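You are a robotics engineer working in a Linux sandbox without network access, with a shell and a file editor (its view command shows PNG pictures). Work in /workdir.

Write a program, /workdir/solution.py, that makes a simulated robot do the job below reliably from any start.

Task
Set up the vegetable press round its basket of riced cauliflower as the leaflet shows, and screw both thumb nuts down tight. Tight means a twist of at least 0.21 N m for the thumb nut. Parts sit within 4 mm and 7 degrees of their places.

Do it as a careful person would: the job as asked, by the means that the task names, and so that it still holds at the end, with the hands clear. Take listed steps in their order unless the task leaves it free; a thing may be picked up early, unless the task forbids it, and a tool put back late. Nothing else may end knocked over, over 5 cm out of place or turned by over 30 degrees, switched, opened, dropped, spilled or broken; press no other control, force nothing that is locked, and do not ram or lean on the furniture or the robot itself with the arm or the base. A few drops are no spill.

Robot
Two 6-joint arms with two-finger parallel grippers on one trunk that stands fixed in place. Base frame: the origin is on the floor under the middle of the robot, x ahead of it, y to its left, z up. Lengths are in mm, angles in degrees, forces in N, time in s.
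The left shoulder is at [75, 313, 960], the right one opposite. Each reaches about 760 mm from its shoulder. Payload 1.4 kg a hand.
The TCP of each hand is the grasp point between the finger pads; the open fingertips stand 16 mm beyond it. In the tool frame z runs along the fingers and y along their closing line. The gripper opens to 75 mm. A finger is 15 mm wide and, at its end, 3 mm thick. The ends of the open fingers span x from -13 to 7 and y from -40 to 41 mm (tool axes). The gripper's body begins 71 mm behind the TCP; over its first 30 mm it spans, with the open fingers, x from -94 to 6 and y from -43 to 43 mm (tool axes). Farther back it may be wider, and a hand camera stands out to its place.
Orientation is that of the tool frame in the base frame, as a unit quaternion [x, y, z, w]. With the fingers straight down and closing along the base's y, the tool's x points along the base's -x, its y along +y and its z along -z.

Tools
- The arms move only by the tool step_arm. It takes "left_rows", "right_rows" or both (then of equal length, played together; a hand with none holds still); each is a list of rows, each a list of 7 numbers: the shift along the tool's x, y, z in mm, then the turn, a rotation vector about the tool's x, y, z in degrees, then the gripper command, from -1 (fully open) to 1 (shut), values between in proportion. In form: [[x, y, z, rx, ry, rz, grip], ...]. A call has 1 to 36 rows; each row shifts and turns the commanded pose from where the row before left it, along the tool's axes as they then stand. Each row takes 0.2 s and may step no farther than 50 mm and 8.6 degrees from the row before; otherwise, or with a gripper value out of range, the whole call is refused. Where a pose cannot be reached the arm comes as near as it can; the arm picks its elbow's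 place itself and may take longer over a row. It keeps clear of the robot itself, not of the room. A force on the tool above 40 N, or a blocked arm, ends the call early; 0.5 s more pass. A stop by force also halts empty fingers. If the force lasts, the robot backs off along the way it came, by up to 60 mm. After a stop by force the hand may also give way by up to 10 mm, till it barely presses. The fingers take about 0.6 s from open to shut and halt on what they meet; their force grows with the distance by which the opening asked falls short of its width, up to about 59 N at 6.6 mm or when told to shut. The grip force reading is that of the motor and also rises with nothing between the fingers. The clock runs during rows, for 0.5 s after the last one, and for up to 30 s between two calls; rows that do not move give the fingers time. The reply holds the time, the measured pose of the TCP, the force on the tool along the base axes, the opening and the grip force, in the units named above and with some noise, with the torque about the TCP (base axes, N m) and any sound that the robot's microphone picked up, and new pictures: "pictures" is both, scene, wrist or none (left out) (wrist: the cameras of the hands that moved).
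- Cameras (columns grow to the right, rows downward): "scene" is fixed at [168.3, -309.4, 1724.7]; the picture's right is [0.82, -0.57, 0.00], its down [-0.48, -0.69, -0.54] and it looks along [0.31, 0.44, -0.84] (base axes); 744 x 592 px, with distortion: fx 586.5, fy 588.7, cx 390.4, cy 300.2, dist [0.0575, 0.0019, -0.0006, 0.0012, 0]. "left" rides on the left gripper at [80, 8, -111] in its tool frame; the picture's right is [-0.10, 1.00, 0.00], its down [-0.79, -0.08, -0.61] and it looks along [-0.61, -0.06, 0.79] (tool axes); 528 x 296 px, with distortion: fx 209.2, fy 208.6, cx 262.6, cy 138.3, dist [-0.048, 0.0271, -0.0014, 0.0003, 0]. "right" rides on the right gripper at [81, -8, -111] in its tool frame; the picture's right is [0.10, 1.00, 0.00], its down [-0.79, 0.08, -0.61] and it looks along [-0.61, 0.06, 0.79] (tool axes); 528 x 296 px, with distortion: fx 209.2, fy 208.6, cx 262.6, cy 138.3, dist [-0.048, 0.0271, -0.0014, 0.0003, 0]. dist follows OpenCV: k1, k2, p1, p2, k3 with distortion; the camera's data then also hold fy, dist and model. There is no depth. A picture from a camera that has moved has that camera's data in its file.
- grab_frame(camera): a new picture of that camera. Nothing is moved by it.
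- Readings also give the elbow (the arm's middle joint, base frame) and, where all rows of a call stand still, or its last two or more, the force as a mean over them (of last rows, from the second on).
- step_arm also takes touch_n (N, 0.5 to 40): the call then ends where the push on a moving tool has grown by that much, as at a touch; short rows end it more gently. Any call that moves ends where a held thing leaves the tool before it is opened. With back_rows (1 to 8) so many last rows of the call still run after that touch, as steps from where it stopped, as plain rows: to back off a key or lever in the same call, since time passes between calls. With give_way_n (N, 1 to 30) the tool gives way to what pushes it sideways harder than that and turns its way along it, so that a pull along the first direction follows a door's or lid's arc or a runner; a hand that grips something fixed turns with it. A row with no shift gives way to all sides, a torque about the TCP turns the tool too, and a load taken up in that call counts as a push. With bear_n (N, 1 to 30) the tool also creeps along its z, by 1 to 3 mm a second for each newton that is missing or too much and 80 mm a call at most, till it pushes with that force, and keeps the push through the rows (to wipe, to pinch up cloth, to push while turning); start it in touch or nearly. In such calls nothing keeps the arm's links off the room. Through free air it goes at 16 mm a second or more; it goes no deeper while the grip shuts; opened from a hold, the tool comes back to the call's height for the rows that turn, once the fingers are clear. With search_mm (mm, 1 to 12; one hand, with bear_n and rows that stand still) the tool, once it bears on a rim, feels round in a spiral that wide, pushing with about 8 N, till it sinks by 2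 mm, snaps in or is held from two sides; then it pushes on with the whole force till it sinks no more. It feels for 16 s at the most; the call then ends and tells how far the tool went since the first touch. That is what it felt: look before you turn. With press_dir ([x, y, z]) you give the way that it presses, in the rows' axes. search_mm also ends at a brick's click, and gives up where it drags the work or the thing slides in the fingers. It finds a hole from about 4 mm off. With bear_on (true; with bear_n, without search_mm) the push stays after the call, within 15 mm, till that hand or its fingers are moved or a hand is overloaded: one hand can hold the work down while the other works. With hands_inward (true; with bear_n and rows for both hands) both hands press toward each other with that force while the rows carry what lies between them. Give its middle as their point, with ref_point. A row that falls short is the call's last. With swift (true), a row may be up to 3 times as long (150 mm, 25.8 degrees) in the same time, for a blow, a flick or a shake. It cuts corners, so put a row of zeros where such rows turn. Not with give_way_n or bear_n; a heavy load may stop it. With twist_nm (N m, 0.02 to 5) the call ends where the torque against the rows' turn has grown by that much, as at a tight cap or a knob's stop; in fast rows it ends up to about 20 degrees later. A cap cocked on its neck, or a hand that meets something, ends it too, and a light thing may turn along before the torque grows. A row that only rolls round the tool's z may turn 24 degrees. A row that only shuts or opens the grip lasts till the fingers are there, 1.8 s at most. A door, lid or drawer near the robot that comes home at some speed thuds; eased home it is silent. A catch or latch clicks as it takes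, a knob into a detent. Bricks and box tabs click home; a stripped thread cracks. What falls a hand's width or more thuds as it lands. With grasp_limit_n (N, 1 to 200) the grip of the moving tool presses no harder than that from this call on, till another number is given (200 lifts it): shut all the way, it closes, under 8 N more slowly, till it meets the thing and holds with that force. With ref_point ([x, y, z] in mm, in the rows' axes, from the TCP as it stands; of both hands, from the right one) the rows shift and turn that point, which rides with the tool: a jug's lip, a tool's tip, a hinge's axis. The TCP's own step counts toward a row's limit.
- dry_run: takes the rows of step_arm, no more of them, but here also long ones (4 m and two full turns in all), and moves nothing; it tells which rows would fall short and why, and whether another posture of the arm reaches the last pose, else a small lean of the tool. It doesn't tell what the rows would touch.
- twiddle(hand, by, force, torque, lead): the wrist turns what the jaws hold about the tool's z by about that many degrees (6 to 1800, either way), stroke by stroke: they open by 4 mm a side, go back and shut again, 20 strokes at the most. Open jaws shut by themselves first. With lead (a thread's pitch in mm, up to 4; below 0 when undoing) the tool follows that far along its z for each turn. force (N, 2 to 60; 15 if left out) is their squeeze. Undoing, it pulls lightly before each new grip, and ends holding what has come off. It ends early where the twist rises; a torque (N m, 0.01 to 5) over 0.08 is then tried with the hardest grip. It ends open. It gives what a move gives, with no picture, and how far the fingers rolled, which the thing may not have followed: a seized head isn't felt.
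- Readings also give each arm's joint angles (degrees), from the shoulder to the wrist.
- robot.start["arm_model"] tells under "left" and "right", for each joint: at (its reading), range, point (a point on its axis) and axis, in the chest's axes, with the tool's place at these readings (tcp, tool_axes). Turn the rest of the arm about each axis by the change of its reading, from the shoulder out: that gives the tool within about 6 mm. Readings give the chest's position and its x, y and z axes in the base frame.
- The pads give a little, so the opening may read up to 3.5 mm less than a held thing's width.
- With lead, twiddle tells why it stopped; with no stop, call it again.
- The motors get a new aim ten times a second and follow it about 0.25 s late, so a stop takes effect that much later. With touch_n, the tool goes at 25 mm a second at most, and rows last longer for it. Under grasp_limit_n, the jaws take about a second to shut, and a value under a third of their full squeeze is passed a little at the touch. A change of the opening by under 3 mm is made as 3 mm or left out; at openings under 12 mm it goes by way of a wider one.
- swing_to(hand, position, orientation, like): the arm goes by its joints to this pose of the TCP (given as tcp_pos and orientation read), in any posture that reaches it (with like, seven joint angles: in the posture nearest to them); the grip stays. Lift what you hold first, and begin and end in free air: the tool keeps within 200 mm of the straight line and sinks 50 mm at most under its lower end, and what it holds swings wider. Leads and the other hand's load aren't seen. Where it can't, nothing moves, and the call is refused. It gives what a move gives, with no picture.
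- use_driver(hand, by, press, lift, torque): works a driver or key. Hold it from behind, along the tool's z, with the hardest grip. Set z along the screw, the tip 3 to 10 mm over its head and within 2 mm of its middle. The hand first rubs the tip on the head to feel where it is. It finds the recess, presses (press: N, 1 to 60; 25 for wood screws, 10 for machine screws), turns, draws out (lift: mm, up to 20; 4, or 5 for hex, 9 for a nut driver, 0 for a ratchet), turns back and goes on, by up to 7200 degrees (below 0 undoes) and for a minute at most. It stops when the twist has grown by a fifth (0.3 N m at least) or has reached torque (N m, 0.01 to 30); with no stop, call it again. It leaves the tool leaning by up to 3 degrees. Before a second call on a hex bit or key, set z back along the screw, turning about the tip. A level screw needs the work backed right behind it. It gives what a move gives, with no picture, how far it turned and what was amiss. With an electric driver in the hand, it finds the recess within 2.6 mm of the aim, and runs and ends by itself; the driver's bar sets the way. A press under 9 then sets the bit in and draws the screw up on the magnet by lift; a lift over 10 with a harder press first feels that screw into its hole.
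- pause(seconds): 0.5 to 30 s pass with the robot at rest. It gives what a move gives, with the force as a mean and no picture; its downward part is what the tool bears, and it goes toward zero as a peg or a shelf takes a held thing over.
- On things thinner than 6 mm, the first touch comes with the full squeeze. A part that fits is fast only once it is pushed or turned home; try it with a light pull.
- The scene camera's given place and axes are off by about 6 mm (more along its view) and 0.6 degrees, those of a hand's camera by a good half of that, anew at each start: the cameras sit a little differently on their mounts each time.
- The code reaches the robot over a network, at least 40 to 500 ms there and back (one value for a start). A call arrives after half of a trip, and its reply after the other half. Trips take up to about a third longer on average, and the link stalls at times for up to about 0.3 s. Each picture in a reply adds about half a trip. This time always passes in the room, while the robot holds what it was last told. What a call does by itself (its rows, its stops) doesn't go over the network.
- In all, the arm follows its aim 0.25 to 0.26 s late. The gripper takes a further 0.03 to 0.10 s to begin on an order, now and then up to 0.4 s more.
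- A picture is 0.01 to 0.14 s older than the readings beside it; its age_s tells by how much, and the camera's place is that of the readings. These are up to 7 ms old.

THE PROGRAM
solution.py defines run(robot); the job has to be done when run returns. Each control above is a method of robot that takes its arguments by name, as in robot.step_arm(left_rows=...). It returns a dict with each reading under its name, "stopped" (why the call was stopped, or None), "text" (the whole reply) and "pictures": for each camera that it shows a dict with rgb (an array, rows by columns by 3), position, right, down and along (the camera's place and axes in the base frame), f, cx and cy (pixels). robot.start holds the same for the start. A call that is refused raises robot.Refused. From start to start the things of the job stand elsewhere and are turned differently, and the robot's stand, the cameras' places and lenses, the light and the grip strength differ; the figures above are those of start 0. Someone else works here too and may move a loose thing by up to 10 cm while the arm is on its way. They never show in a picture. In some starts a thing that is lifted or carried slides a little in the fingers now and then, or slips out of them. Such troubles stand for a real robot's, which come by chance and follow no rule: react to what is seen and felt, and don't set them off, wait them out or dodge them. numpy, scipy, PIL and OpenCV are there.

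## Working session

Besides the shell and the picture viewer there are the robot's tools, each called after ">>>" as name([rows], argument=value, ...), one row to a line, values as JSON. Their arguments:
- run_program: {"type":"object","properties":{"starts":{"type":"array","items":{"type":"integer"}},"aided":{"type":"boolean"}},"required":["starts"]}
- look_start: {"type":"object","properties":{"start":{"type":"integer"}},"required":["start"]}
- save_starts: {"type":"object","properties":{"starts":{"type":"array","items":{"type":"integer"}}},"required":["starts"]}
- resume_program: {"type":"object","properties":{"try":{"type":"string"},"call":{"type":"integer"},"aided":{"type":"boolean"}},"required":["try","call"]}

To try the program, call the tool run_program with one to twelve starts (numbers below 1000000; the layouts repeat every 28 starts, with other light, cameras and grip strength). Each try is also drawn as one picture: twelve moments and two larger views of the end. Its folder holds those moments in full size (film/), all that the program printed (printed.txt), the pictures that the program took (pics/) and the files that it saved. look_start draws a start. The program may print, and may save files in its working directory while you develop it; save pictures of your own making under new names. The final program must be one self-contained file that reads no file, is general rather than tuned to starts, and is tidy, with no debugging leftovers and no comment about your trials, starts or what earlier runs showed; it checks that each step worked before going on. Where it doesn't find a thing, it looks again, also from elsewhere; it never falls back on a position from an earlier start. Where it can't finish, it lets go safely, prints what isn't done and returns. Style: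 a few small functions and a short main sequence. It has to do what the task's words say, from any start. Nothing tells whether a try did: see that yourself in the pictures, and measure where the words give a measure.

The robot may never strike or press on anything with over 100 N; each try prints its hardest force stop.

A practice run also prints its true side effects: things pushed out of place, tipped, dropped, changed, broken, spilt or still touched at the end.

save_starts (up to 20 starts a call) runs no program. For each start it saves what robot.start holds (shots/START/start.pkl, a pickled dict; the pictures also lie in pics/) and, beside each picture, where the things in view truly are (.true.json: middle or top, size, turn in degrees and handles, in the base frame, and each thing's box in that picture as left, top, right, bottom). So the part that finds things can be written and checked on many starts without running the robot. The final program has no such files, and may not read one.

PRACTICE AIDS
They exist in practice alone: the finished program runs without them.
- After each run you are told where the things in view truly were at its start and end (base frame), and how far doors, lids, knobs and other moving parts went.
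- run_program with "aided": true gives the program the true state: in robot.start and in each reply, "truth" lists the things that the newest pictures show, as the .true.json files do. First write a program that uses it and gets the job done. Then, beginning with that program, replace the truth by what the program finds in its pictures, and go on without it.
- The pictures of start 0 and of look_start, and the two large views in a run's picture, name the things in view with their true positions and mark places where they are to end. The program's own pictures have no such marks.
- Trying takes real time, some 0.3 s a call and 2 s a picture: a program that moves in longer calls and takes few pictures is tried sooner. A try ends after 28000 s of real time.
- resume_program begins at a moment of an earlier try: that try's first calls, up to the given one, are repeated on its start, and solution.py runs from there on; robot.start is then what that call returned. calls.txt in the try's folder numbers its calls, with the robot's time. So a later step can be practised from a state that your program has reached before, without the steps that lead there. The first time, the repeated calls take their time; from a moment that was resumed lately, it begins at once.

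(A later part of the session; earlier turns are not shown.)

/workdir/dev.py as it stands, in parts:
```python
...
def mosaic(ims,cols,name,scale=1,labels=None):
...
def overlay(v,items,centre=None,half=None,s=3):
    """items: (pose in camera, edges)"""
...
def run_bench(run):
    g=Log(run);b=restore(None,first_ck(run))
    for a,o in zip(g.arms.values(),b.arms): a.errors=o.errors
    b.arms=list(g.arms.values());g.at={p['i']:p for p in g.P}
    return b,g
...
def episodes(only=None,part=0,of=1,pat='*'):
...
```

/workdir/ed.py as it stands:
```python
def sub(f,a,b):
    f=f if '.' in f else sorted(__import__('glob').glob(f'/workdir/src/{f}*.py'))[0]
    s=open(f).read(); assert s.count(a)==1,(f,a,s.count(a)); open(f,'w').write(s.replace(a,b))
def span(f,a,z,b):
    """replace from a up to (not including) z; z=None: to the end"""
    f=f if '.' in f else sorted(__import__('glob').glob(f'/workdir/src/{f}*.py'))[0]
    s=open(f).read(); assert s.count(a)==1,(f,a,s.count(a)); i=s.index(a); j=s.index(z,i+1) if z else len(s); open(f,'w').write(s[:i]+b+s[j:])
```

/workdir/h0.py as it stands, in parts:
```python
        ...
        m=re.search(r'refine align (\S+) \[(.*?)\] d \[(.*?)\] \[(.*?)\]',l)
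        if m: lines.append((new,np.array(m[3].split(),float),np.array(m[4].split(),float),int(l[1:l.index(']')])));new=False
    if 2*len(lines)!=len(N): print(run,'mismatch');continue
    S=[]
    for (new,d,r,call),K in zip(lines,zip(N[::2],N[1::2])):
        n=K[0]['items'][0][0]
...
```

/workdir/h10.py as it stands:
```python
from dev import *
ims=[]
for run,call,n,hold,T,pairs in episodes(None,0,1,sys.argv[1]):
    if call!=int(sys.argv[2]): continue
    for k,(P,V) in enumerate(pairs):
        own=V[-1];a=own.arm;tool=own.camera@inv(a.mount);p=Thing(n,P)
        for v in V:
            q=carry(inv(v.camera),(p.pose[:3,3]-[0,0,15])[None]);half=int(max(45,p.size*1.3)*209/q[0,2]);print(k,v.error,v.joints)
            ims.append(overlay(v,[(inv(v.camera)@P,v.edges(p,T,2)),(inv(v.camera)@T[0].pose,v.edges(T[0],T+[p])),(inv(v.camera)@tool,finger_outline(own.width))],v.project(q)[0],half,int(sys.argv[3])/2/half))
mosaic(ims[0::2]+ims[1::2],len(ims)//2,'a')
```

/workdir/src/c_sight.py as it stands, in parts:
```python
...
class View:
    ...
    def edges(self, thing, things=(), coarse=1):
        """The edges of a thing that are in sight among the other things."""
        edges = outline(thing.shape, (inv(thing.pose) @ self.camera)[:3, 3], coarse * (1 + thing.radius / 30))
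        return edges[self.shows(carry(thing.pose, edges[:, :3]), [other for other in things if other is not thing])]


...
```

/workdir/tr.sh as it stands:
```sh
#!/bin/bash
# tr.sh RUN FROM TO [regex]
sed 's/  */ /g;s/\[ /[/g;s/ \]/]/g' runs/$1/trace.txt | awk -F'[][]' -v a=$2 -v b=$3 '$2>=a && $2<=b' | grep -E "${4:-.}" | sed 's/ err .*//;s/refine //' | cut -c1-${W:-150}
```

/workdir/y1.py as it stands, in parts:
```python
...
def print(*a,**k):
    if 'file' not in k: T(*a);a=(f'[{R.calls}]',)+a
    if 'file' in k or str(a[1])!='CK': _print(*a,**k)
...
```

>>> run_program(starts=[289,322,296,304,307,325,319,313])

```text
start 289: the program ran to its end; ended at 1718 s after 998 calls; force stops 0; side effects: none; picture: runs/036_start289/film.png
truly, at the start (base frame, mm): press base middle [391.0, 120.0, 857.0], turned -173.0 degrees; drip pan middle [500.0, 450.0, 760.0], turned -95.0 degrees; drain grid middle [304.0, 496.0, 760.0], turned 85.0 degrees; press basket middle [528.0, -185.0, 785.0], turned 43.0 degrees; press plate middle [310.0, -178.0, 765.0], turned -94.0 degrees; pusher block middle [269.0, 327.0, 778.0], turned 37.0 degrees; cross bar middle [310.0, -354.0, 755.0], turned 76.0 degrees; spring middle [522.0, 323.0, 766.0], turned 127.0 degrees; spring collar middle [452.0, 298.0, 752.0], turned -95.0 degrees; spring middle [482.0, -66.0, 766.0], turned 36.0 degrees; spring collar middle [413.0, -50.0, 750.0], turned -121.0 degrees; thumb nut middle [378.0, 304.0, 758.0], turned -95.0 degrees; thumb nut middle [214.0, -54.0, 751.0], turned -151.0 degrees; parts board middle [374.0, -188.0, 751.0], turned -94.0 degrees; parts board middle [416.0, 401.0, 751.0], turned -95.0 degrees
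truly, at the end (base frame, mm): press base middle [392.0, 120.0, 857.0], turned -173.0 degrees; drip pan middle [392.0, 121.0, 782.0], turned -40.0 degrees; drain grid middle [391.0, 121.0, 785.0], turned -3.0 degrees; press basket middle [390.0, 120.0, 816.0], turned 58.0 degrees; press plate middle [390.0, 121.0, 846.0], turned -123.0 degrees; pusher block middle [390.0, 122.0, 869.0], turned -144.0 degrees; cross bar middle [391.0, 120.0, 908.0], turned -173.0 degrees; spring middle [486.0, 131.0, 935.0], turned 121.0 degrees; spring middle [297.0, 108.0, 934.0], turned 51.0 degrees; spring collar middle [487.0, 131.0, 957.0], turned -155.0 degrees; thumb nut middle [297.0, 109.0, 972.0], turned 99.0 degrees; thumb nut middle [486.0, 132.0, 972.0], turned -65.0 degrees; parts board middle [374.0, -188.0, 751.0], turned -94.0 degrees; parts board middle [416.0, 401.0, 751.0], turned -95.0 degrees
[997] done

start 322: the program ran to its end; ended at 2062 s after 1093 calls; force stops 0; side effects: none; picture: runs/036_start322/film.png
truly, at the start (base frame, mm): press base middle [472.0, 165.0, 857.0], turned 7.0 degrees; drip pan middle [528.0, 492.0, 760.0], turned -90.0 degrees; drain grid middle [333.0, 552.0, 760.0], turned -23.0 degrees; press basket middle [617.0, -139.0, 785.0], turned -79.0 degrees; press plate middle [400.0, -147.0, 765.0], turned -89.0 degrees; pusher block middle [340.0, 374.0, 778.0], turned -130.0 degrees; cross bar middle [447.0, -309.0, 755.0], turned -35.0 degrees; spring middle [587.0, 331.0, 766.0], turned -158.0 degrees; spring collar middle [476.0, 331.0, 752.0], turned 35.0 degrees; spring middle [544.0, -26.0, 766.0], turned -74.0 degrees; spring collar middle [342.0, -32.0, 752.0], turned -120.0 degrees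; thumb nut middle [419.0, 337.0, 758.0], turned -90.0 degrees; thumb nut middle [401.0, -45.0, 758.0], turned -88.0 degrees; parts board middle [448.0, 437.0, 751.0], turned -90.0 degrees; parts board middle [466.0, -150.0, 751.0], turned -89.0 degrees
truly, at the end (base frame, mm): press base middle [472.0, 166.0, 857.0], turned 7.0 degrees; drip pan middle [472.0, 167.0, 782.0], turned -102.0 degrees; drain grid middle [471.0, 167.0, 786.0], turned 6.0 degrees; press basket middle [472.0, 166.0, 817.0], turned -60.0 degrees; press plate middle [473.0, 165.0, 847.0], turned -110.0 degrees; pusher block middle [473.0, 165.0, 870.0], turned 71.0 degrees; cross bar middle [471.0, 165.0, 909.0], turned 7.0 degrees; spring middle [377.0, 154.0, 936.0], turned 177.0 degrees; spring collar middle [566.0, 177.0, 958.0], turned 24.0 degrees; spring middle [565.0, 178.0, 936.0], turned 57.0 degrees; spring collar middle [377.0, 153.0, 958.0], turned -5.0 degrees; thumb nut middle [380.0, 376.0, 758.0], turned -157.0 degrees; thumb nut middle [566.0, 178.0, 980.0], turned -56.0 degrees; parts board middle [448.0, 437.0, 751.0], turned -90.0 degrees; parts board middle [466.0, -150.0, 751.0], turned -89.0 degrees
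[186] Trying again: the basket has slipped out of the fingers.
[210] Trying again: the basket has slipped out of the fingers.
[354] Trying again: neither hand can take the cross bar to its place.
[605] Trying again: the spring is not to be found.
[698] Trying again: the spring is not to be found.
[816] Trying again: the spring is not to be found.
[1057] Trying again: the thumb nut has slipped out of the fingers.
[1072] Trying again: neither hand can take the thumb nut to its place.
[1076] Trying again: neither hand can take the thumb nut to its place.
[1080] Trying again: neither hand can take the thumb nut to its place.
[1084] Trying again: neither hand can take the thumb nut to its place.
[1088] Trying again: neither hand can take the thumb nut to its place.
[1092] Not done: neither hand can take the thumb nut to its place.

start 296: the program ran to its end; ended at 635 s after 340 calls; force stops 0; side effects: none; picture: runs/036_start296/film.png
truly, at the start (base frame, mm): press base middle [467.0, -149.0, 857.0], turned 152.0 degrees; drip pan middle [730.0, 68.0, 760.0], turned -128.0 degrees; drain grid middle [601.0, 170.0, 760.0], turned -128.0 degrees; press basket middle [344.0, -484.0, 785.0], turned 176.0 degrees; press plate middle [221.0, -346.0, 765.0], turned -128.0 degrees; pusher block middle [471.0, 109.0, 778.0], turned 16.0 degrees; cross bar middle [179.0, -536.0, 753.0], turned 133.0 degrees; spring middle [656.0, -50.0, 766.0], turned -44.0 degrees; spring collar middle [612.0, -67.0, 752.0], turned 143.0 degrees; spring middle [444.0, -324.0, 758.0], turned -101.0 degrees; spring collar middle [320.0, -303.0, 752.0], turned 67.0 degrees; thumb nut middle [560.0, 2.0, 758.0], turned -35.0 degrees; thumb nut middle [264.0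, -221.0, 758.0], turned -111.0 degrees; parts board middle [269.0, -390.0, 751.0], turned -128.0 degrees
truly, at the end (base frame, mm): press base middle [467.0, -149.0, 857.0], turned 152.0 degrees; drip pan middle [466.0, -150.0, 782.0], turned 150.0 degrees; drain grid middle [466.0, -149.0, 786.0], turned -177.0 degrees; press basket middle [465.0, -148.0, 817.0], turned 135.0 degrees; press plate middle [466.0, -149.0, 847.0], turned -173.0 degrees; pusher block middle [467.0, -150.0, 870.0], turned 30.0 degrees; cross bar middle [179.0, -536.0, 753.0], turned 133.0 degrees; spring middle [656.0, -50.0, 766.0], turned -44.0 degrees; spring collar middle [612.0, -67.0, 752.0], turned 143.0 degrees; spring middle [444.0, -324.0, 758.0], turned -101.0 degrees; spring collar middle [320.0, -303.0, 752.0], turned 67.0 degrees; thumb nut middle [560.0, 2.0, 758.0], turned -35.0 degrees; thumb nut middle [264.0, -221.0, 758.0], turned -111.0 degrees; parts board middle [269.0, -390.0, 751.0], turned -128.0 degrees
[306] Trying again: the cross bar is no longer where it was.
[314] Trying again: the cross bar is no longer where it was.
[319] Trying again: neither hand can take the cross bar to its place.
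[323] Trying again: neither hand can take the cross bar to its place.
[327] Trying again: neither hand can take the cross bar to its place.
[331] Trying again: neither hand can take the cross bar to its place.
[335] Trying again: neither hand can take the cross bar to its place.
[339] Not done: neither hand can take the cross bar to its place.

start 304: the program ran to its end; ended at 2171 s after 1102 calls; force stops 0; side effects: none; picture: runs/036_start304/film.png
truly, at the start (base frame, mm): press base middle [434.0, 165.0, 857.0], turned -91.0 degrees; drip pan middle [496.0, 514.0, 760.0], turned -91.0 degrees; drain grid middle [278.0, 555.0, 760.0], turned 102.0 degrees; press basket middle [493.0, -145.0, 785.0], turned -128.0 degrees; press plate middle [339.0, -124.0, 765.0], turned -91.0 degrees; pusher block middle [265.0, 435.0, 778.0], turned 130.0 degrees; cross bar middle [323.0, -273.0, 755.0], turned -175.0 degrees; spring middle [587.0, 317.0, 758.0], turned 11.0 degrees; spring collar middle [462.0, 332.0, 752.0], turned 164.0 degrees; spring middle [590.0, -8.0, 758.0], turned 16.0 degrees; spring collar middle [427.0, -12.0, 752.0], turned 116.0 degrees; thumb nut middle [318.0, 358.0, 758.0], turned 12.0 degrees; thumb nut middle [375.0, 27.0, 756.0], turned -170.0 degrees; parts board middle [415.0, 460.0, 751.0], turned -91.0 degrees; parts board middle [404.0, -130.0, 751.0], turned -91.0 degrees
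truly, at the end (base frame, mm): press base middle [435.0, 165.0, 857.0], turned -91.0 degrees; drip pan middle [435.0, 164.0, 782.0], turned 67.0 degrees; drain grid middle [436.0, 164.0, 785.0], turned -17.0 degrees; press basket middle [435.0, 165.0, 816.0], turned -51.0 degrees; press plate middle [434.0, 165.0, 846.0], turned -130.0 degrees; pusher block middle [434.0, 166.0, 869.0], turned 20.0 degrees; cross bar middle [434.0, 164.0, 908.0], turned 89.0 degrees; spring middle [435.0, 259.0, 934.0], turned 37.0 degrees; spring collar middle [436.0, 259.0, 957.0], turned -172.0 degrees; spring middle [432.0, 69.0, 935.0], turned 33.0 degrees; spring collar middle [432.0, 70.0, 957.0], turned 80.0 degrees; thumb nut middle [436.0, 260.0, 972.0], turned 174.0 degrees; thumb nut middle [433.0, 70.0, 972.0], turned 95.0 degrees; parts board middle [415.0, 460.0, 751.0], turned -91.0 degrees; parts board middle [404.0, -130.0, 751.0], turned -91.0 degrees
[1101] done

start 307: the program ran to its end; ended at 2031 s after 1098 calls; force stops 0; side effects: none; picture: runs/036_start307/film.png
truly, at the start (base frame, mm): press base middle [402.0, 58.0, 857.0], turned -85.0 degrees; drip pan middle [451.0, 418.0, 760.0], turned -87.0 degrees; drain grid middle [256.0, 501.0, 759.0], turned -122.0 degrees; press basket middle [562.0, -211.0, 785.0], turned 117.0 degrees; press plate middle [344.0, -229.0, 765.0], turned -87.0 degrees; pusher block middle [259.0, 352.0, 778.0], turned -35.0 degrees; cross bar middle [439.0, -328.0, 757.0], turned 4.0 degrees; spring middle [533.0, 288.0, 766.0], turned 67.0 degrees; spring collar middle [425.0, 261.0, 752.0], turned -87.0 degrees; spring middle [518.0, -124.0, 766.0], turned -87.0 degrees; spring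 collar middle [248.0, -94.0, 749.0], turned -65.0 degrees; thumb nut middle [252.0, 198.0, 754.0], turned -15.0 degrees; thumb nut middle [319.0, -135.0, 758.0], turned -69.0 degrees; parts board middle [375.0, 359.0, 751.0], turned -87.0 degrees; parts board middle [410.0, -230.0, 751.0], turned -87.0 degrees; press leaflet middle [672.0, 368.0, 873.0], turned -85.0 degrees
truly, at the end (base frame, mm): press base middle [402.0, 58.0, 857.0], turned -85.0 degrees; drip pan middle [403.0, 58.0, 782.0], turned 100.0 degrees; drain grid middle [404.0, 59.0, 785.0], turned 138.0 degrees; press basket middle [405.0, 59.0, 816.0], turned 164.0 degrees; press plate middle [403.0, 59.0, 846.0], turned -6.0 degrees; pusher block middle [404.0, 58.0, 869.0], turned -125.0 degrees; cross bar middle [403.0, 58.0, 908.0], turned 95.0 degrees; spring middle [392.0, 152.0, 935.0], turned 96.0 degrees; spring collar middle [392.0, 152.0, 957.0], turned -120.0 degrees; spring middle [410.0, -36.0, 934.0], turned -94.0 degrees; spring collar middle [411.0, -36.0, 957.0], turned -178.0 degrees; thumb nut middle [393.0, 152.0, 972.0], turned 111.0 degrees; thumb nut middle [411.0, -37.0, 972.0], turned -27.0 degrees; parts board middle [375.0, 359.0, 751.0], turned -87.0 degrees; parts board middle [409.0, -230.0, 751.0], turned -87.0 degrees
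[381] Trying again: the cross bar is no longer where it was.
[1097] done

start 325: the program ran to its end; ended at 1200 s after 857 calls; force stops 0; side effects: none; picture: runs/036_start325/film.png
truly, at the start (base frame, mm): press base middle [500.0, 121.0, 857.0], turned 159.0 degrees; drip pan middle [616.0, 442.0, 760.0], turned -96.0 degrees; drain grid middle [409.0, 486.0, 760.0], turned 157.0 degrees; press basket middle [627.0, -231.0, 785.0], turned 168.0 degrees; press plate middle [418.0, -179.0, 765.0], turned -99.0 degrees; pusher block middle [411.0, 314.0, 778.0], turned -96.0 degrees; cross bar middle [431.0, -344.0, 755.0], turned -41.0 degrees; spring middle [667.0, 309.0, 766.0], turned -113.0 degrees; spring collar middle [578.0, 263.0, 752.0], turned 108.0 degrees; spring middle [577.0, -123.0, 766.0], turned 99.0 degrees; spring collar middle [424.0, -82.0, 752.0], turned 127.0 degrees; thumb nut middle [497.0, 254.0, 754.0], turned -9.0 degrees; thumb nut middle [317.0, -44.0, 750.0], turned -121.0 degrees; parts board middle [531.0, 396.0, 751.0], turned -96.0 degrees; parts board middle [481.0, -194.0, 751.0], turned -99.0 degrees
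truly, at the end (base frame, mm): 
[468] Trying again: the spring is no longer where it was.
[836] Trying again: neither hand can take the collar to its place.
[840] Trying again: neither hand can take the collar to its place.
[844] Trying again: neither hand can take the collar to its place.
[848] Trying again: neither hand can take the collar to its place.
[852] Trying again: neither hand can take the collar to its place.
[856] Not done: neither hand can take the collar to its place.

start 319: the program ran to its end; ended at 1620 s after 1037 calls; force stops 0; side effects: none; picture: runs/036_start319/film.png
truly, at the start (base frame, mm): press base middle [431.0, 91.0, 857.0], turned -78.0 degrees; drip pan middle [473.0, 450.0, 760.0], turned -83.0 degrees; drain grid middle [271.0, 442.0, 760.0], turned -1.0 degrees; press basket middle [561.0, -183.0, 785.0], turned -85.0 degrees; press plate middle [412.0, -197.0, 765.0], turned -85.0 degrees; pusher block middle [302.0, 279.0, 778.0], turned -83.0 degrees; cross bar middle [446.0, -324.0, 757.0], turned 166.0 degrees; spring middle [580.0, 318.0, 758.0], turned 118.0 degrees; spring collar middle [446.0, 284.0, 752.0], turned 165.0 degrees; spring middle [656.0, -101.0, 758.0], turned 10.0 degrees; spring collar middle [512.0, -64.0, 752.0], turned 14.0 degrees; thumb nut middle [382.0, 283.0, 758.0], turned -83.0 degrees; thumb nut middle [373.0, -95.0, 758.0], turned -153.0 degrees; parts board middle [400.0, 386.0, 751.0], turned -83.0 degrees; parts board middle [477.0, -196.0, 751.0], turned -85.0 degrees; press leaflet middle [696.0, 396.0, 873.0], turned -83.0 degrees
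truly, at the end (base frame, mm): press base middle [431.0, 91.0, 857.0], turned -78.0 degrees; drip pan middle [430.0, 90.0, 782.0], turned 103.0 degrees; drain grid middle [431.0, 91.0, 785.0], turned -41.0 degrees; press basket middle [432.0, 91.0, 816.0], turned -42.0 degrees; press plate middle [432.0, 92.0, 846.0], turned -17.0 degrees; pusher block middle [433.0, 92.0, 869.0], turned 14.0 degrees; cross bar middle [431.0, 91.0, 908.0], turned -78.0 degrees; spring middle [411.0, 183.0, 935.0], turned 98.0 degrees; spring collar middle [412.0, 184.0, 957.0], turned 154.0 degrees; spring middle [450.0, -1.0, 934.0], turned 39.0 degrees; spring collar middle [450.0, -1.0, 957.0], turned -52.0 degrees; thumb nut middle [411.0, 184.0, 972.0], turned -15.0 degrees; thumb nut middle [450.0, -2.0, 972.0], turned -44.0 degrees; parts board middle [400.0, 386.0, 751.0], turned -83.0 degrees; parts board middle [477.0, -196.0, 751.0], turned -85.0 degrees
[309] Trying again: the fingers do not get round the cross bar.
[1036] done

start 313: the program ran to its end; ended at 1542 s after 970 calls; force stops 0; side effects: none; picture: runs/036_start313/film.png
truly, at the start (base frame, mm): press base middle [362.0, -34.0, 857.0], turned -94.0 degrees; drip pan middle [447.0, 318.0, 760.0], turned -92.0 degrees; drain grid middle [251.0, 399.0, 760.0], turned -36.0 degrees; press basket middle [577.0, -295.0, 777.0], turned 143.0 degrees; press plate middle [274.0, -315.0, 765.0], turned -92.0 degrees; pusher block middle [416.0, 188.0, 778.0], turned -26.0 degrees; cross bar middle [294.0, -445.0, 757.0], turned 9.0 degrees; spring middle [478.0, 208.0, 766.0], turned 79.0 degrees; spring collar middle [432.0, 120.0, 749.0], turned 68.0 degrees; spring middle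 [428.0, -233.0, 766.0], turned 44.0 degrees; spring collar middle [277.0, -199.0, 752.0], turned 122.0 degrees; thumb nut middle [330.0, 168.0, 758.0], turned -92.0 degrees; thumb nut middle [213.0, -158.0, 756.0], turned -176.0 degrees; parts board middle [364.0, 267.0, 751.0], turned -92.0 degrees; parts board middle [339.0, -323.0, 751.0], turned -92.0 degrees; press leaflet middle [644.0, 305.0, 873.0], turned -93.0 degrees
truly, at the end (base frame, mm): press base middle [362.0, -34.0, 857.0], turned -94.0 degrees; drip pan middle [363.0, -34.0, 782.0], turned 139.0 degrees; drain grid middle [364.0, -34.0, 785.0], turned -73.0 degrees; press basket middle [364.0, -33.0, 816.0], turned -177.0 degrees; press plate middle [365.0, -34.0, 846.0], turned -10.0 degrees; pusher block middle [366.0, -34.0, 869.0], turned 52.0 degrees; cross bar middle [363.0, -34.0, 908.0], turned 86.0 degrees; spring middle [368.0, 62.0, 935.0], turned 34.0 degrees; spring collar middle [368.0, 62.0, 957.0], turned 106.0 degrees; spring middle [357.0, -128.0, 934.0], turned 24.0 degrees; spring collar middle [357.0, -128.0, 957.0], turned 76.0 degrees; thumb nut middle [356.0, -129.0, 972.0], turned 88.0 degrees; thumb nut middle [368.0, 61.0, 972.0], turned -28.0 degrees; parts board middle [339.0, -323.0, 751.0], turned -92.0 degrees; parts board middle [364.0, 267.0, 751.0], turned -92.0 degrees; press leaflet middle [644.0, 305.0, 873.0], turned -93.0 degrees
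[969] done
```

```bash
cd /workdir; ./tr.sh 036_start322 985 1080 | cut -c1-120; echo; ./tr.sh 036_start296 295 324 | cut -c1-120; ./tr.sh 036_start296 0 100 bar; echo; ./tr.sh 036_start325 560 842 | grep -v 'lower feel' | cut -c1-120
```

```text
[988] inspect 0.45 [0.42 0.43] d [-0.1 -0.3 -0.4] [-2.2 -1.4 -0.] lean 4.1
[988] spot thumb nut 2 2500 0.8 [394. -41. 758.] 3
[988] inspect 0.43 [0.4 0.43] d [0.6 -0.3 -0.6] [-0.6 0.7 -0.] lean 3.2
[988] take thumb nut left tilt 35 [394. -41. 757.] 3
[992] take 0.41 [0.4 0.43 0.31] d [0. 0. 0.5] [-0.8 0.8 -0.] lean 3.5
[999] width 30.5 [1.9 0. -0.6]
[1003] align 0.41 [0.28 0.44] d [0.2 0. 0.3] [0.1 -0.8 0.] lean 1.2
[1012] align 0.28 [0.16 0.16 0.44] d [0.8 -0.1 0.3] [0.3 -0.5 0.] lean 0.3
[1020] lower feel_in 9.2 left 5.9 4 calls [0.4 -0. 5.4] [558.1 183.3 974.9]
[1033] lower feel_in 9.2 left 0.6 5 calls [-0.2 -0.2 0.7] [556. 183.1 970.1]
[1033] lower set_in 0.6 left 0.6 0 calls [0. 0. 0.6] [556. 183.1 970.1]
[1040] sits_at 0.46 [0.45 0.42] d [0.2 0.2 -0.4] [-0.1 1.6 0.] lean 1.6
[1044] inspect 0.42 [0.39 0.41] d [-0.5 0.1 -0.8] [0.8 -1.2 -0.] lean 3.5
[1044] spot thumb nut 2 2500 0.71 [409. 342. 757.] 3
[1044] inspect 0.41 [0.39 0.39] d [0.1 0. -0.1] [1. 0.3 0.] lean 3.0
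[1044] take thumb nut left tilt 25 [409. 342. 757.] 3
[1047] take 0.41 [0.38 0.38 0.39] d [0.7 -0.2 0.8] [0.7 0.8 0.] lean 3.1
[1056] width 21.6 [-0. 0. -0.6]
[1057] ! ['stopped in row 1 (left hand): the held thing left the tool; the commanded pose is now the measured one']
[1057] Trying again: the thumb nut has slipped out of the fingers.
[1064] sits_at 0.45 [0.45 0.42] d [0.2 0.6 -0.5] [-0.1 2.1 0.] lean 2.1
[1068] inspect 0.12 [0. 0.22] d [-4.1 1. -3.4] [2. -0.2 -0.] lean 1.5
[1068] spot thumb nut 2 2500 0.78 [371. 382. 759.] 178
[1068] inspect 0.36 [0.38 0.29] d [1.1 -1.9 2.2] [-0.4 0.8 0.] lean 178.0
[1072] inspect 0.39 [0.37 0.38] d [-0.6 1. -0.1] [2.5 1.2 -0.1] lean 178.9
[1072] spot thumb nut 2 2500 0.84 [371. 381. 760.] 178
[1072] inspect 0.4 [0.39 0.39] d [-0. -0.3 1.1] [0.2 -0.8 -0.] lean 178.3
[1072] Trying again: neither hand can take the thumb nut to its place.
[1076] inspect 0.32 [0.24 0.38] d [-0.6 -1.2 -0.6] [-1.9 -0.8 -0.1] lean 179.5
[1076] spot thumb nut 2 2500 0.71 [371. 380. 759.] 175
[1076] inspect 0.31 [0.23 0.37] d [0.3 0.1 1.1] [-1.5 -0.4 0.] lean 176.2
[1076] Trying again: neither hand can take the thumb nut to its place.
[1080] inspect 0.34 [0.33 0.32] d [-1.1 0.4 -0.1] [-2.3 -0.1 -0.] lean 177.9
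[1080] spot thumb nut 2 2500 0.75 [371. 381. 759.] 177
[1080] inspect 0.36 [0.38 0.31] d [-0.5 -0.6 0.8] [0.6 -0.2 -0.] lean 176.9
[1080] Trying again: neither hand can take the thumb nut to its place.

[299] sits_at 0.62 [0.54 0.64] d [0.2 -1.3 -1.3] [0.4 0.4 0.] lean 0.6
[299] CK 299 pusher block
[299] == cross bar
[303] inspect 0.52 [0.36 0.61] d [3.1 2.8 -0.7] [14. 0.3 -0.5] lean 14.5
[303] spot cross bar 2 2500 0.69 [184. -540. 752.] 2
[303] inspect 0.36 [0.23 0.45] d [-1.1 -0. 0.2] [0.2 1.5 0.1] lean 1.1
[303] take cross bar right tilt 20 [183. -540. 752.] 1
[306] take 0.32 [0.23 0.45 0.12] d [-0. 0.1 0.2] [0.3 0.1 0.] lean 1.4
[306] Trying again: the cross bar is no longer where it was.
[311] inspect 0.46 [0.59 0.29] d [2.7 2.2 0.6] [-9.7 -0.1 -0.] lean 8.3
[311] spot cross bar 2 2500 0.63 [186. -540. 751.] 2
[311] inspect 0.47 [0.6 0.3] d [0.2 0.3 0.1] [-0.8 -0. -0.] lean 9.0
[311] take cross bar right tilt 25 [185. -538. 753.] 9
[314] take 0.36 [0.56 0.3 0.1] d [0.2 0.2 -0.2] [-0.7 -0. -0.] lean 9.7
[314] Trying again: the cross bar is no longer where it was.
[319] inspect 0.52 [0.39 0.6] d [2.7 2.4 -0.1] [-6.1 0. 0.1] lean 15.8
[319] spot cross bar 2 2500 0.7 [184. -534. 755.] 2
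[319] inspect 0.52 [0.39 0.6] d [0.1 0.1 0.] [-0.5 0. -0.] lean 16.3
[319] Trying again: neither hand can take the cross bar to its place.
[323] inspect 0.41 [0.38 0.4] d [-1.5 -0.6 0.] [0.7 -0. -0.1] lean 15.6
[323] spot cross bar 2 2500 0.65 [184. -539. 752.] 4
[323] inspect 0.41 [0.39 0.4] d [-0. -0. -0.] [0.1 -0. -0.] lean 15.5
[323] Trying again: neither hand can take the cross bar to its place.
[64] spot cross bar 30 12024 0.5 [185. -535. 756.] 2
[72] spot cross bar 2 2500 0.49 [183. -536. 751.] 1

[564] align 0.17 [0.18 -0.03 0.24] d [-0.3 0.1 0.] [-0.1 0.6 0.] lean 0.6
[599] align 0.22 [0.03 0.35] d [0.3 -0.5 -0.2] [0.1 0.1 -0.] lean 14.7
[606] align 0.26 [0.12 0.28 0.28] d [-0.3 0.3 0.1] [-0.1 0.1 0.] lean 15.0
[611] align 0.21 [0.25 0.01 0.25] d [0.1 0. 0.2] [-0.1 0.3 0.] lean 0.2
[681] align 0.22 [0.02 0.31] d [-0.3 0.1 0.1] [-0.1 -0.1 -0.] lean 13.4
[687] align 0.27 [0.04 0.28 0.28] d [-0. -0. 0.2] [-0. 0.3 0.] lean 11.4
[693] align 0.27 [0.28 0.11 0.27] d [-0.2 0.2 0.1] [-0.1 0. 0.] lean 0.3
[810] lower set_in -4.6 left -4.6 0 calls [0. 0. -4.6] [594. 73.9 948.9]
[811] ! ['heard: thud']
[817] sits_at 0.08 [-0.03 0.16] d [0.8 2.8 -14.8] [-0.1 -0.8 -0.] lean 0.8
[821] sits_at 0.12 [0.07 0.14] d [1.9 1.4 -15.8] [0.2 -0.8 -0.] lean 0.9
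[825] inspect 0.21 [0.16 0.23] d [0.5 -0.8 -9.7] [0.2 0.7 0.] lean 0.4
[825] spot collar 2 2500 -0.08 [541. 20. 781.] 81
[831] spot collar 3 13961 0.57 [759. -75. 745.] 2
[836] inspect 0.43 [0.41 0.4] d [0.3 0.9 -0.1] [-2.6 -1.1 -0.] lean 2.7
[836] spot collar 2 2500 0.68 [760. -74. 744.] 1
[836] inspect 0.42 [0.39 0.4] d [-0.2 0. 0.9] [-0.9 0.4 0.] lean 2.2
[836] Trying again: neither hand can take the collar to its place.
[840] inspect 0.41 [0.41 0.35] d [0.8 -1.7 -1.2] [-0.8 -0.2 0.] lean 2.9
[840] spot collar 2 2500 0.57 [758. -76. 744.] 2
[840] inspect 0.4 [0.39 0.37] d [1.3 0. -0.2] [-0.2 0.6 0.] lean 1.4
[840] Trying again: neither hand can take the collar to its place.
```

```bash
cd /workdir && python3 - <<'E'
from ed import *
sub('h0.py',"int(l[1:l.index(']')])));new=False","int(l[1:l.index(']')]),len(m[2].split())));new=False")
sub('h0.py',"""    if 2*len(lines)!=len(N): print(run,'mismatch');continue
""","""    ends=np.cumsum([l[-1] for l in lines])
    if not lines or ends[-1]!=len(N): print(run,'mismatch');continue
""")
sub('h0.py',"for (new,d,r,call),K in zip(lines,zip(N[::2],N[1::2])):","for (new,d,r,call,_),K in zip(lines,[N[e-min(l[-1],2):e] for e,l in zip(ends,lines)]):")
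E
python3 h0.py 036; ./tr.sh 036_start325 530 812 | cut -c1-100 | awk '/lower/{printf "%s %s %s|",$6,$(NF-2),$(NF-1);next}{print}'
```

```text
036_start289 12
036_start296 5
036_start304 12
036_start307 12
036_start313 12
036_start319 12
036_start322 11
036_start325 9
[530] sits_at 0.4 [0.47 0.29] d [-1.6 -0. -1.3] [-1.4 1.5 0.] lean 2.1
[530] CK 530 spring
[530] == collar
[535] inspect 0.67 [0.66 0.61] d [-0.7 0. -0.2] [0.6 -1.6 -0.1] lean 2.5
[535] spot collar 2 2500 0.94 [427. -86. 751.] 2
[535] inspect 0.69 [0.67 0.62] d [-0.3 -0.1 0.9] [0.7 0.8 -0.] lean 0.9
[535] take collar left tilt 45 [426. -86. 752.] 1
[539] take 0.51 [0.56 0.43 0.42] d [-1.5 -0.9 0.8] [1.6 1.5 -0.1] lean 1.5
[545] width 20.9 [0.4 0. 0.2]
[549] align 0.21 [0.09 0.31] d [0. -0.2 0.1] [0.1 0.1 -0.] lean 15.4
[553] align 0.23 [0.03 0.3 0.29] d [0. 0.1 0.3] [-0.1 0.2 0.] lean 14.9
[564] align 0.17 [0.18 -0.03 0.24] d [-0.3 0.1 0.] [-0.1 0.6 0.] lean 0.6
10.9 [594.9 80.|11.1 [592.7 81.7|9.6 [592.5 79.9|10.4 [594.9 82.6|10.5 [590.1 83.4|[599] align 0.22 [0.03 0.35] d [0.3 -0.5 -0.2] [0.1 0.1 -0.] lean 14.7
[606] align 0.26 [0.12 0.28 0.28] d [-0.3 0.3 0.1] [-0.1 0.1 0.] lean 15.0
[611] align 0.21 [0.25 0.01 0.25] d [0.1 0. 0.2] [-0.1 0.3 0.] lean 0.2
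11.7 [595.9 79.7|11.7 [592.6 81.1|11.8 [593.3 82.4|12.2 [592.5 80.4|11.9 [595.4 81.9|11.9 [593.4 77.7|11.7 [591.5 83.|11.6 [591. 79.9|[681] align 0.22 [0.02 0.31] d [-0.3 0.1 0.1] [-0.1 -0.1 -0.] lean 13.4
[687] align 0.27 [0.04 0.28 0.28] d [-0. -0. 0.2] [-0. 0.3 0.] lean 11.4
[693] align 0.27 [0.28 0.11 0.27] d [-0.2 0.2 0.1] [-0.1 0. 0.] lean 0.3
12.5 [593.1 81.5|12.3 [593.8 79.1|12.1 [592.1 79.9|12.5 [596.2 81.9|11.5 [590.6 83.2|12.7 [592.6 83.4|11.8 [595.3 80.1|12.0 [590. 81.|12.0 [594.8 82.3|12.0 [591.8 78.7|12.1 [592.2 81.6|11.6 [595.8 83.6|-8.9 [594. 73.9|-4.6 [594. 73.9|[811] ! ['heard: thud']
```

```bash
cd /workdir && python3 h10.py 036_start325 549 220; head -c 1500 runs/036_start325/trace.txt >/dev/null; grep -A1 'CK.*survey' runs/036_start325/trace.txt runs/035_start297/trace.txt runs/033_start241/trace.txt | cut -c1-330
```

```text
0 [ 0.06 -0.05  0.52 -0.01 -0.05  0.02] [ 28.76  31.45  61.03  34.79  70.77 -20.06]
0 [ 0.04  0.24  0.1  -0.02  0.    0.  ] [ 18.3   46.46  44.04  54.07  76.88 -15.58]
1 [ 0.05 -0.14 -0.39  0.02  0.04 -0.04] [32.3  33.87 52.7  50.64 75.17 -6.08]
1 [-0.57  0.18  0.04 -0.02 -0.05 -0.01] [ 16.05  29.16  83.32  16.5   71.02 -11.82]
2 [ 0.32  0.39  0.27 -0.13  0.04  0.04] [ 29.95  32.84  54.64  50.15  82.45 -11.66]
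2 [-0.16 -0.53 -0.06  0.05 -0.01 -0.  ] [ 18.25  44.72  49.8   49.54  76.79 -15.49]
3 [-0.12  0.47  0.03 -0.16 -0.02 -0.03] [ 31.42  32.47  46.42  58.56  82.   -17.7 ]
3 [ 0.54  0.04  0.04 -0.01  0.05  0.02] [ 18.07  44.21  47.54  52.03  76.57 -15.23]
4 [-0.12  0.21  0.03 -0.07 -0.04  0.  ] [ 35.66  38.53  44.41  59.09  77.63 -25.58]
4 [-0.04  0.05  0.   -0.01 -0.   -0.  ] [ 16.13  29.71  82.62  16.65  70.98 -12.05]
5 [ 0.22 -0.39  0.17  0.03  0.01 -0.03] [ 28.53  32.41  64.38  32.89  66.85 -23.52]
5 [ 0.35 -0.57 -0.1   0.05  0.03  0.01] [ 18.45  45.41  47.64  50.96  76.75 -15.49]
6 [-0.32  0.58  0.19 -0.17 -0.1  -0.01] [33.88 31.18 49.18 55.98 94.14 -9.84]
6 [ 0.29  0.14  0.04 -0.01  0.03  0.01] [ 18.57  46.23  45.44  54.06  77.13 -15.51]
7 [ 0.05  0.57 -0.08 -0.17  0.03 -0.04] [ 33.17  38.31  47.52  54.94  72.71 -29.49]
7 [-0.74 -0.29 -0.05  0.03 -0.07 -0.02] [ 16.76  32.15  76.88  23.25  72.55 -12.87]
8 [ 0.42  0.3  -0.1  -0.14  0.07  0.06] [ 31.78  35.73  44.68  56.97  87.37 -16.12]
8 [ 0.28 -0.28 -0.02  0.03  0.03  0.01] [ 18.41  45.32  48.21  50.28  76.77 -15.71]
runs/036_start325/trace.txt:[78] CK 78 survey
runs/036_start325/trace.txt-[78] [  0.1  -0.7  -0.6  -4.5  -2.7  -1.2 -11.4   1.7  -2.6  -0.2  -0.6  -0.   -2.2  -1.4  -1.5  -0.2   0.1   0.1  -0.8] [-0.4 -0.1  0.6  2.1 -0.2 -0.2 11.4 -1.7 -0.1 -0.  -1.3 -0.  -2.8 -2.3  0.5  0.1  0.1  0.1  0. ]
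--
runs/035_start297/trace.txt:[78] CK 78 survey
runs/035_start297/trace.txt-[78] [  0.   -0.7  -0.7  -4.7  -2.8  -0.3 -11.6   1.6  -2.    0.   -0.5  -0.   -0.4  -0.9   0.4  -0.1   0.2   0.1  -0.8] [ -0.6  -0.    0.4   2.3  -0.1  -0.4  11.6  -1.6  -1.1  -0.1  -1.4  -0.    2.1   2.  -10.   -0.2   0.1  -0.    0.2]
--
runs/033_start241/trace.txt:[72] CK 72 survey
runs/033_start241/trace.txt-[72] [  0.   -0.4   0.1  -5.1  -2.7  -0.9 -11.1   0.8  -1.7  -0.2  -1.1  -0.   -0.7  -0.9  -5.   -0.1   0.2   0.1  -0.5] [-0.5 -0.1  0.5  2.1 -0.1  0.2 11.2 -0.8 -0.8 -0.  -1.4 -0.  -2.2 -1.2  6.1 -0.3  0.1  0.2  0.3]
```

View /workdir/v/a.png

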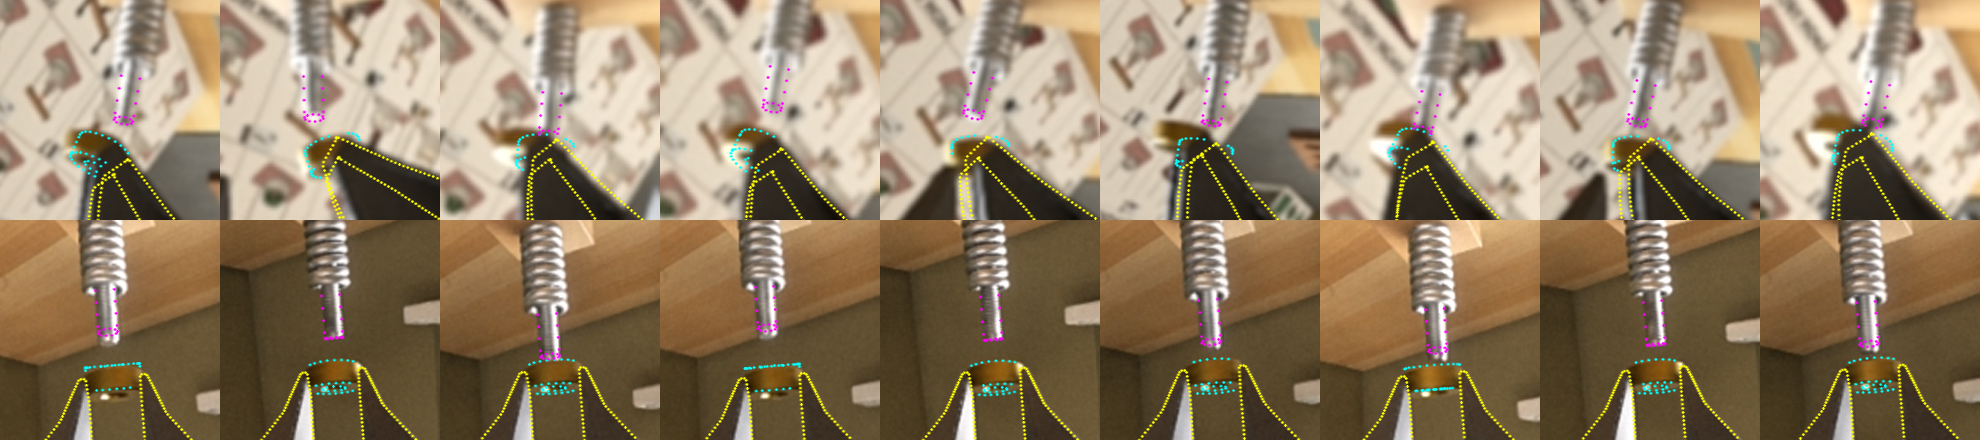

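```bash
cd /workdir && cat > h14.py <<'E'
from dev import *
b,g=run_bench('036_start325');ims=[]
for run,call,n,hold,T,pairs in episodes(None,0,1,'036_start325'):
    if call!=549: continue
    for k in (0,1,2):
        P,V=pairs[k]
        for v in V:
            v.error=0*v.error;TT=T+[b.furniture[1]]
            ims.append(overlay(v,[(inv(v.camera)@t.pose,v.edges(t,TT,.7 if t.size>150 else 1.5)) for t in TT],s=2))
mosaic(ims,2,'a')
E
python3 h14.py
```

```text
(no output)
```

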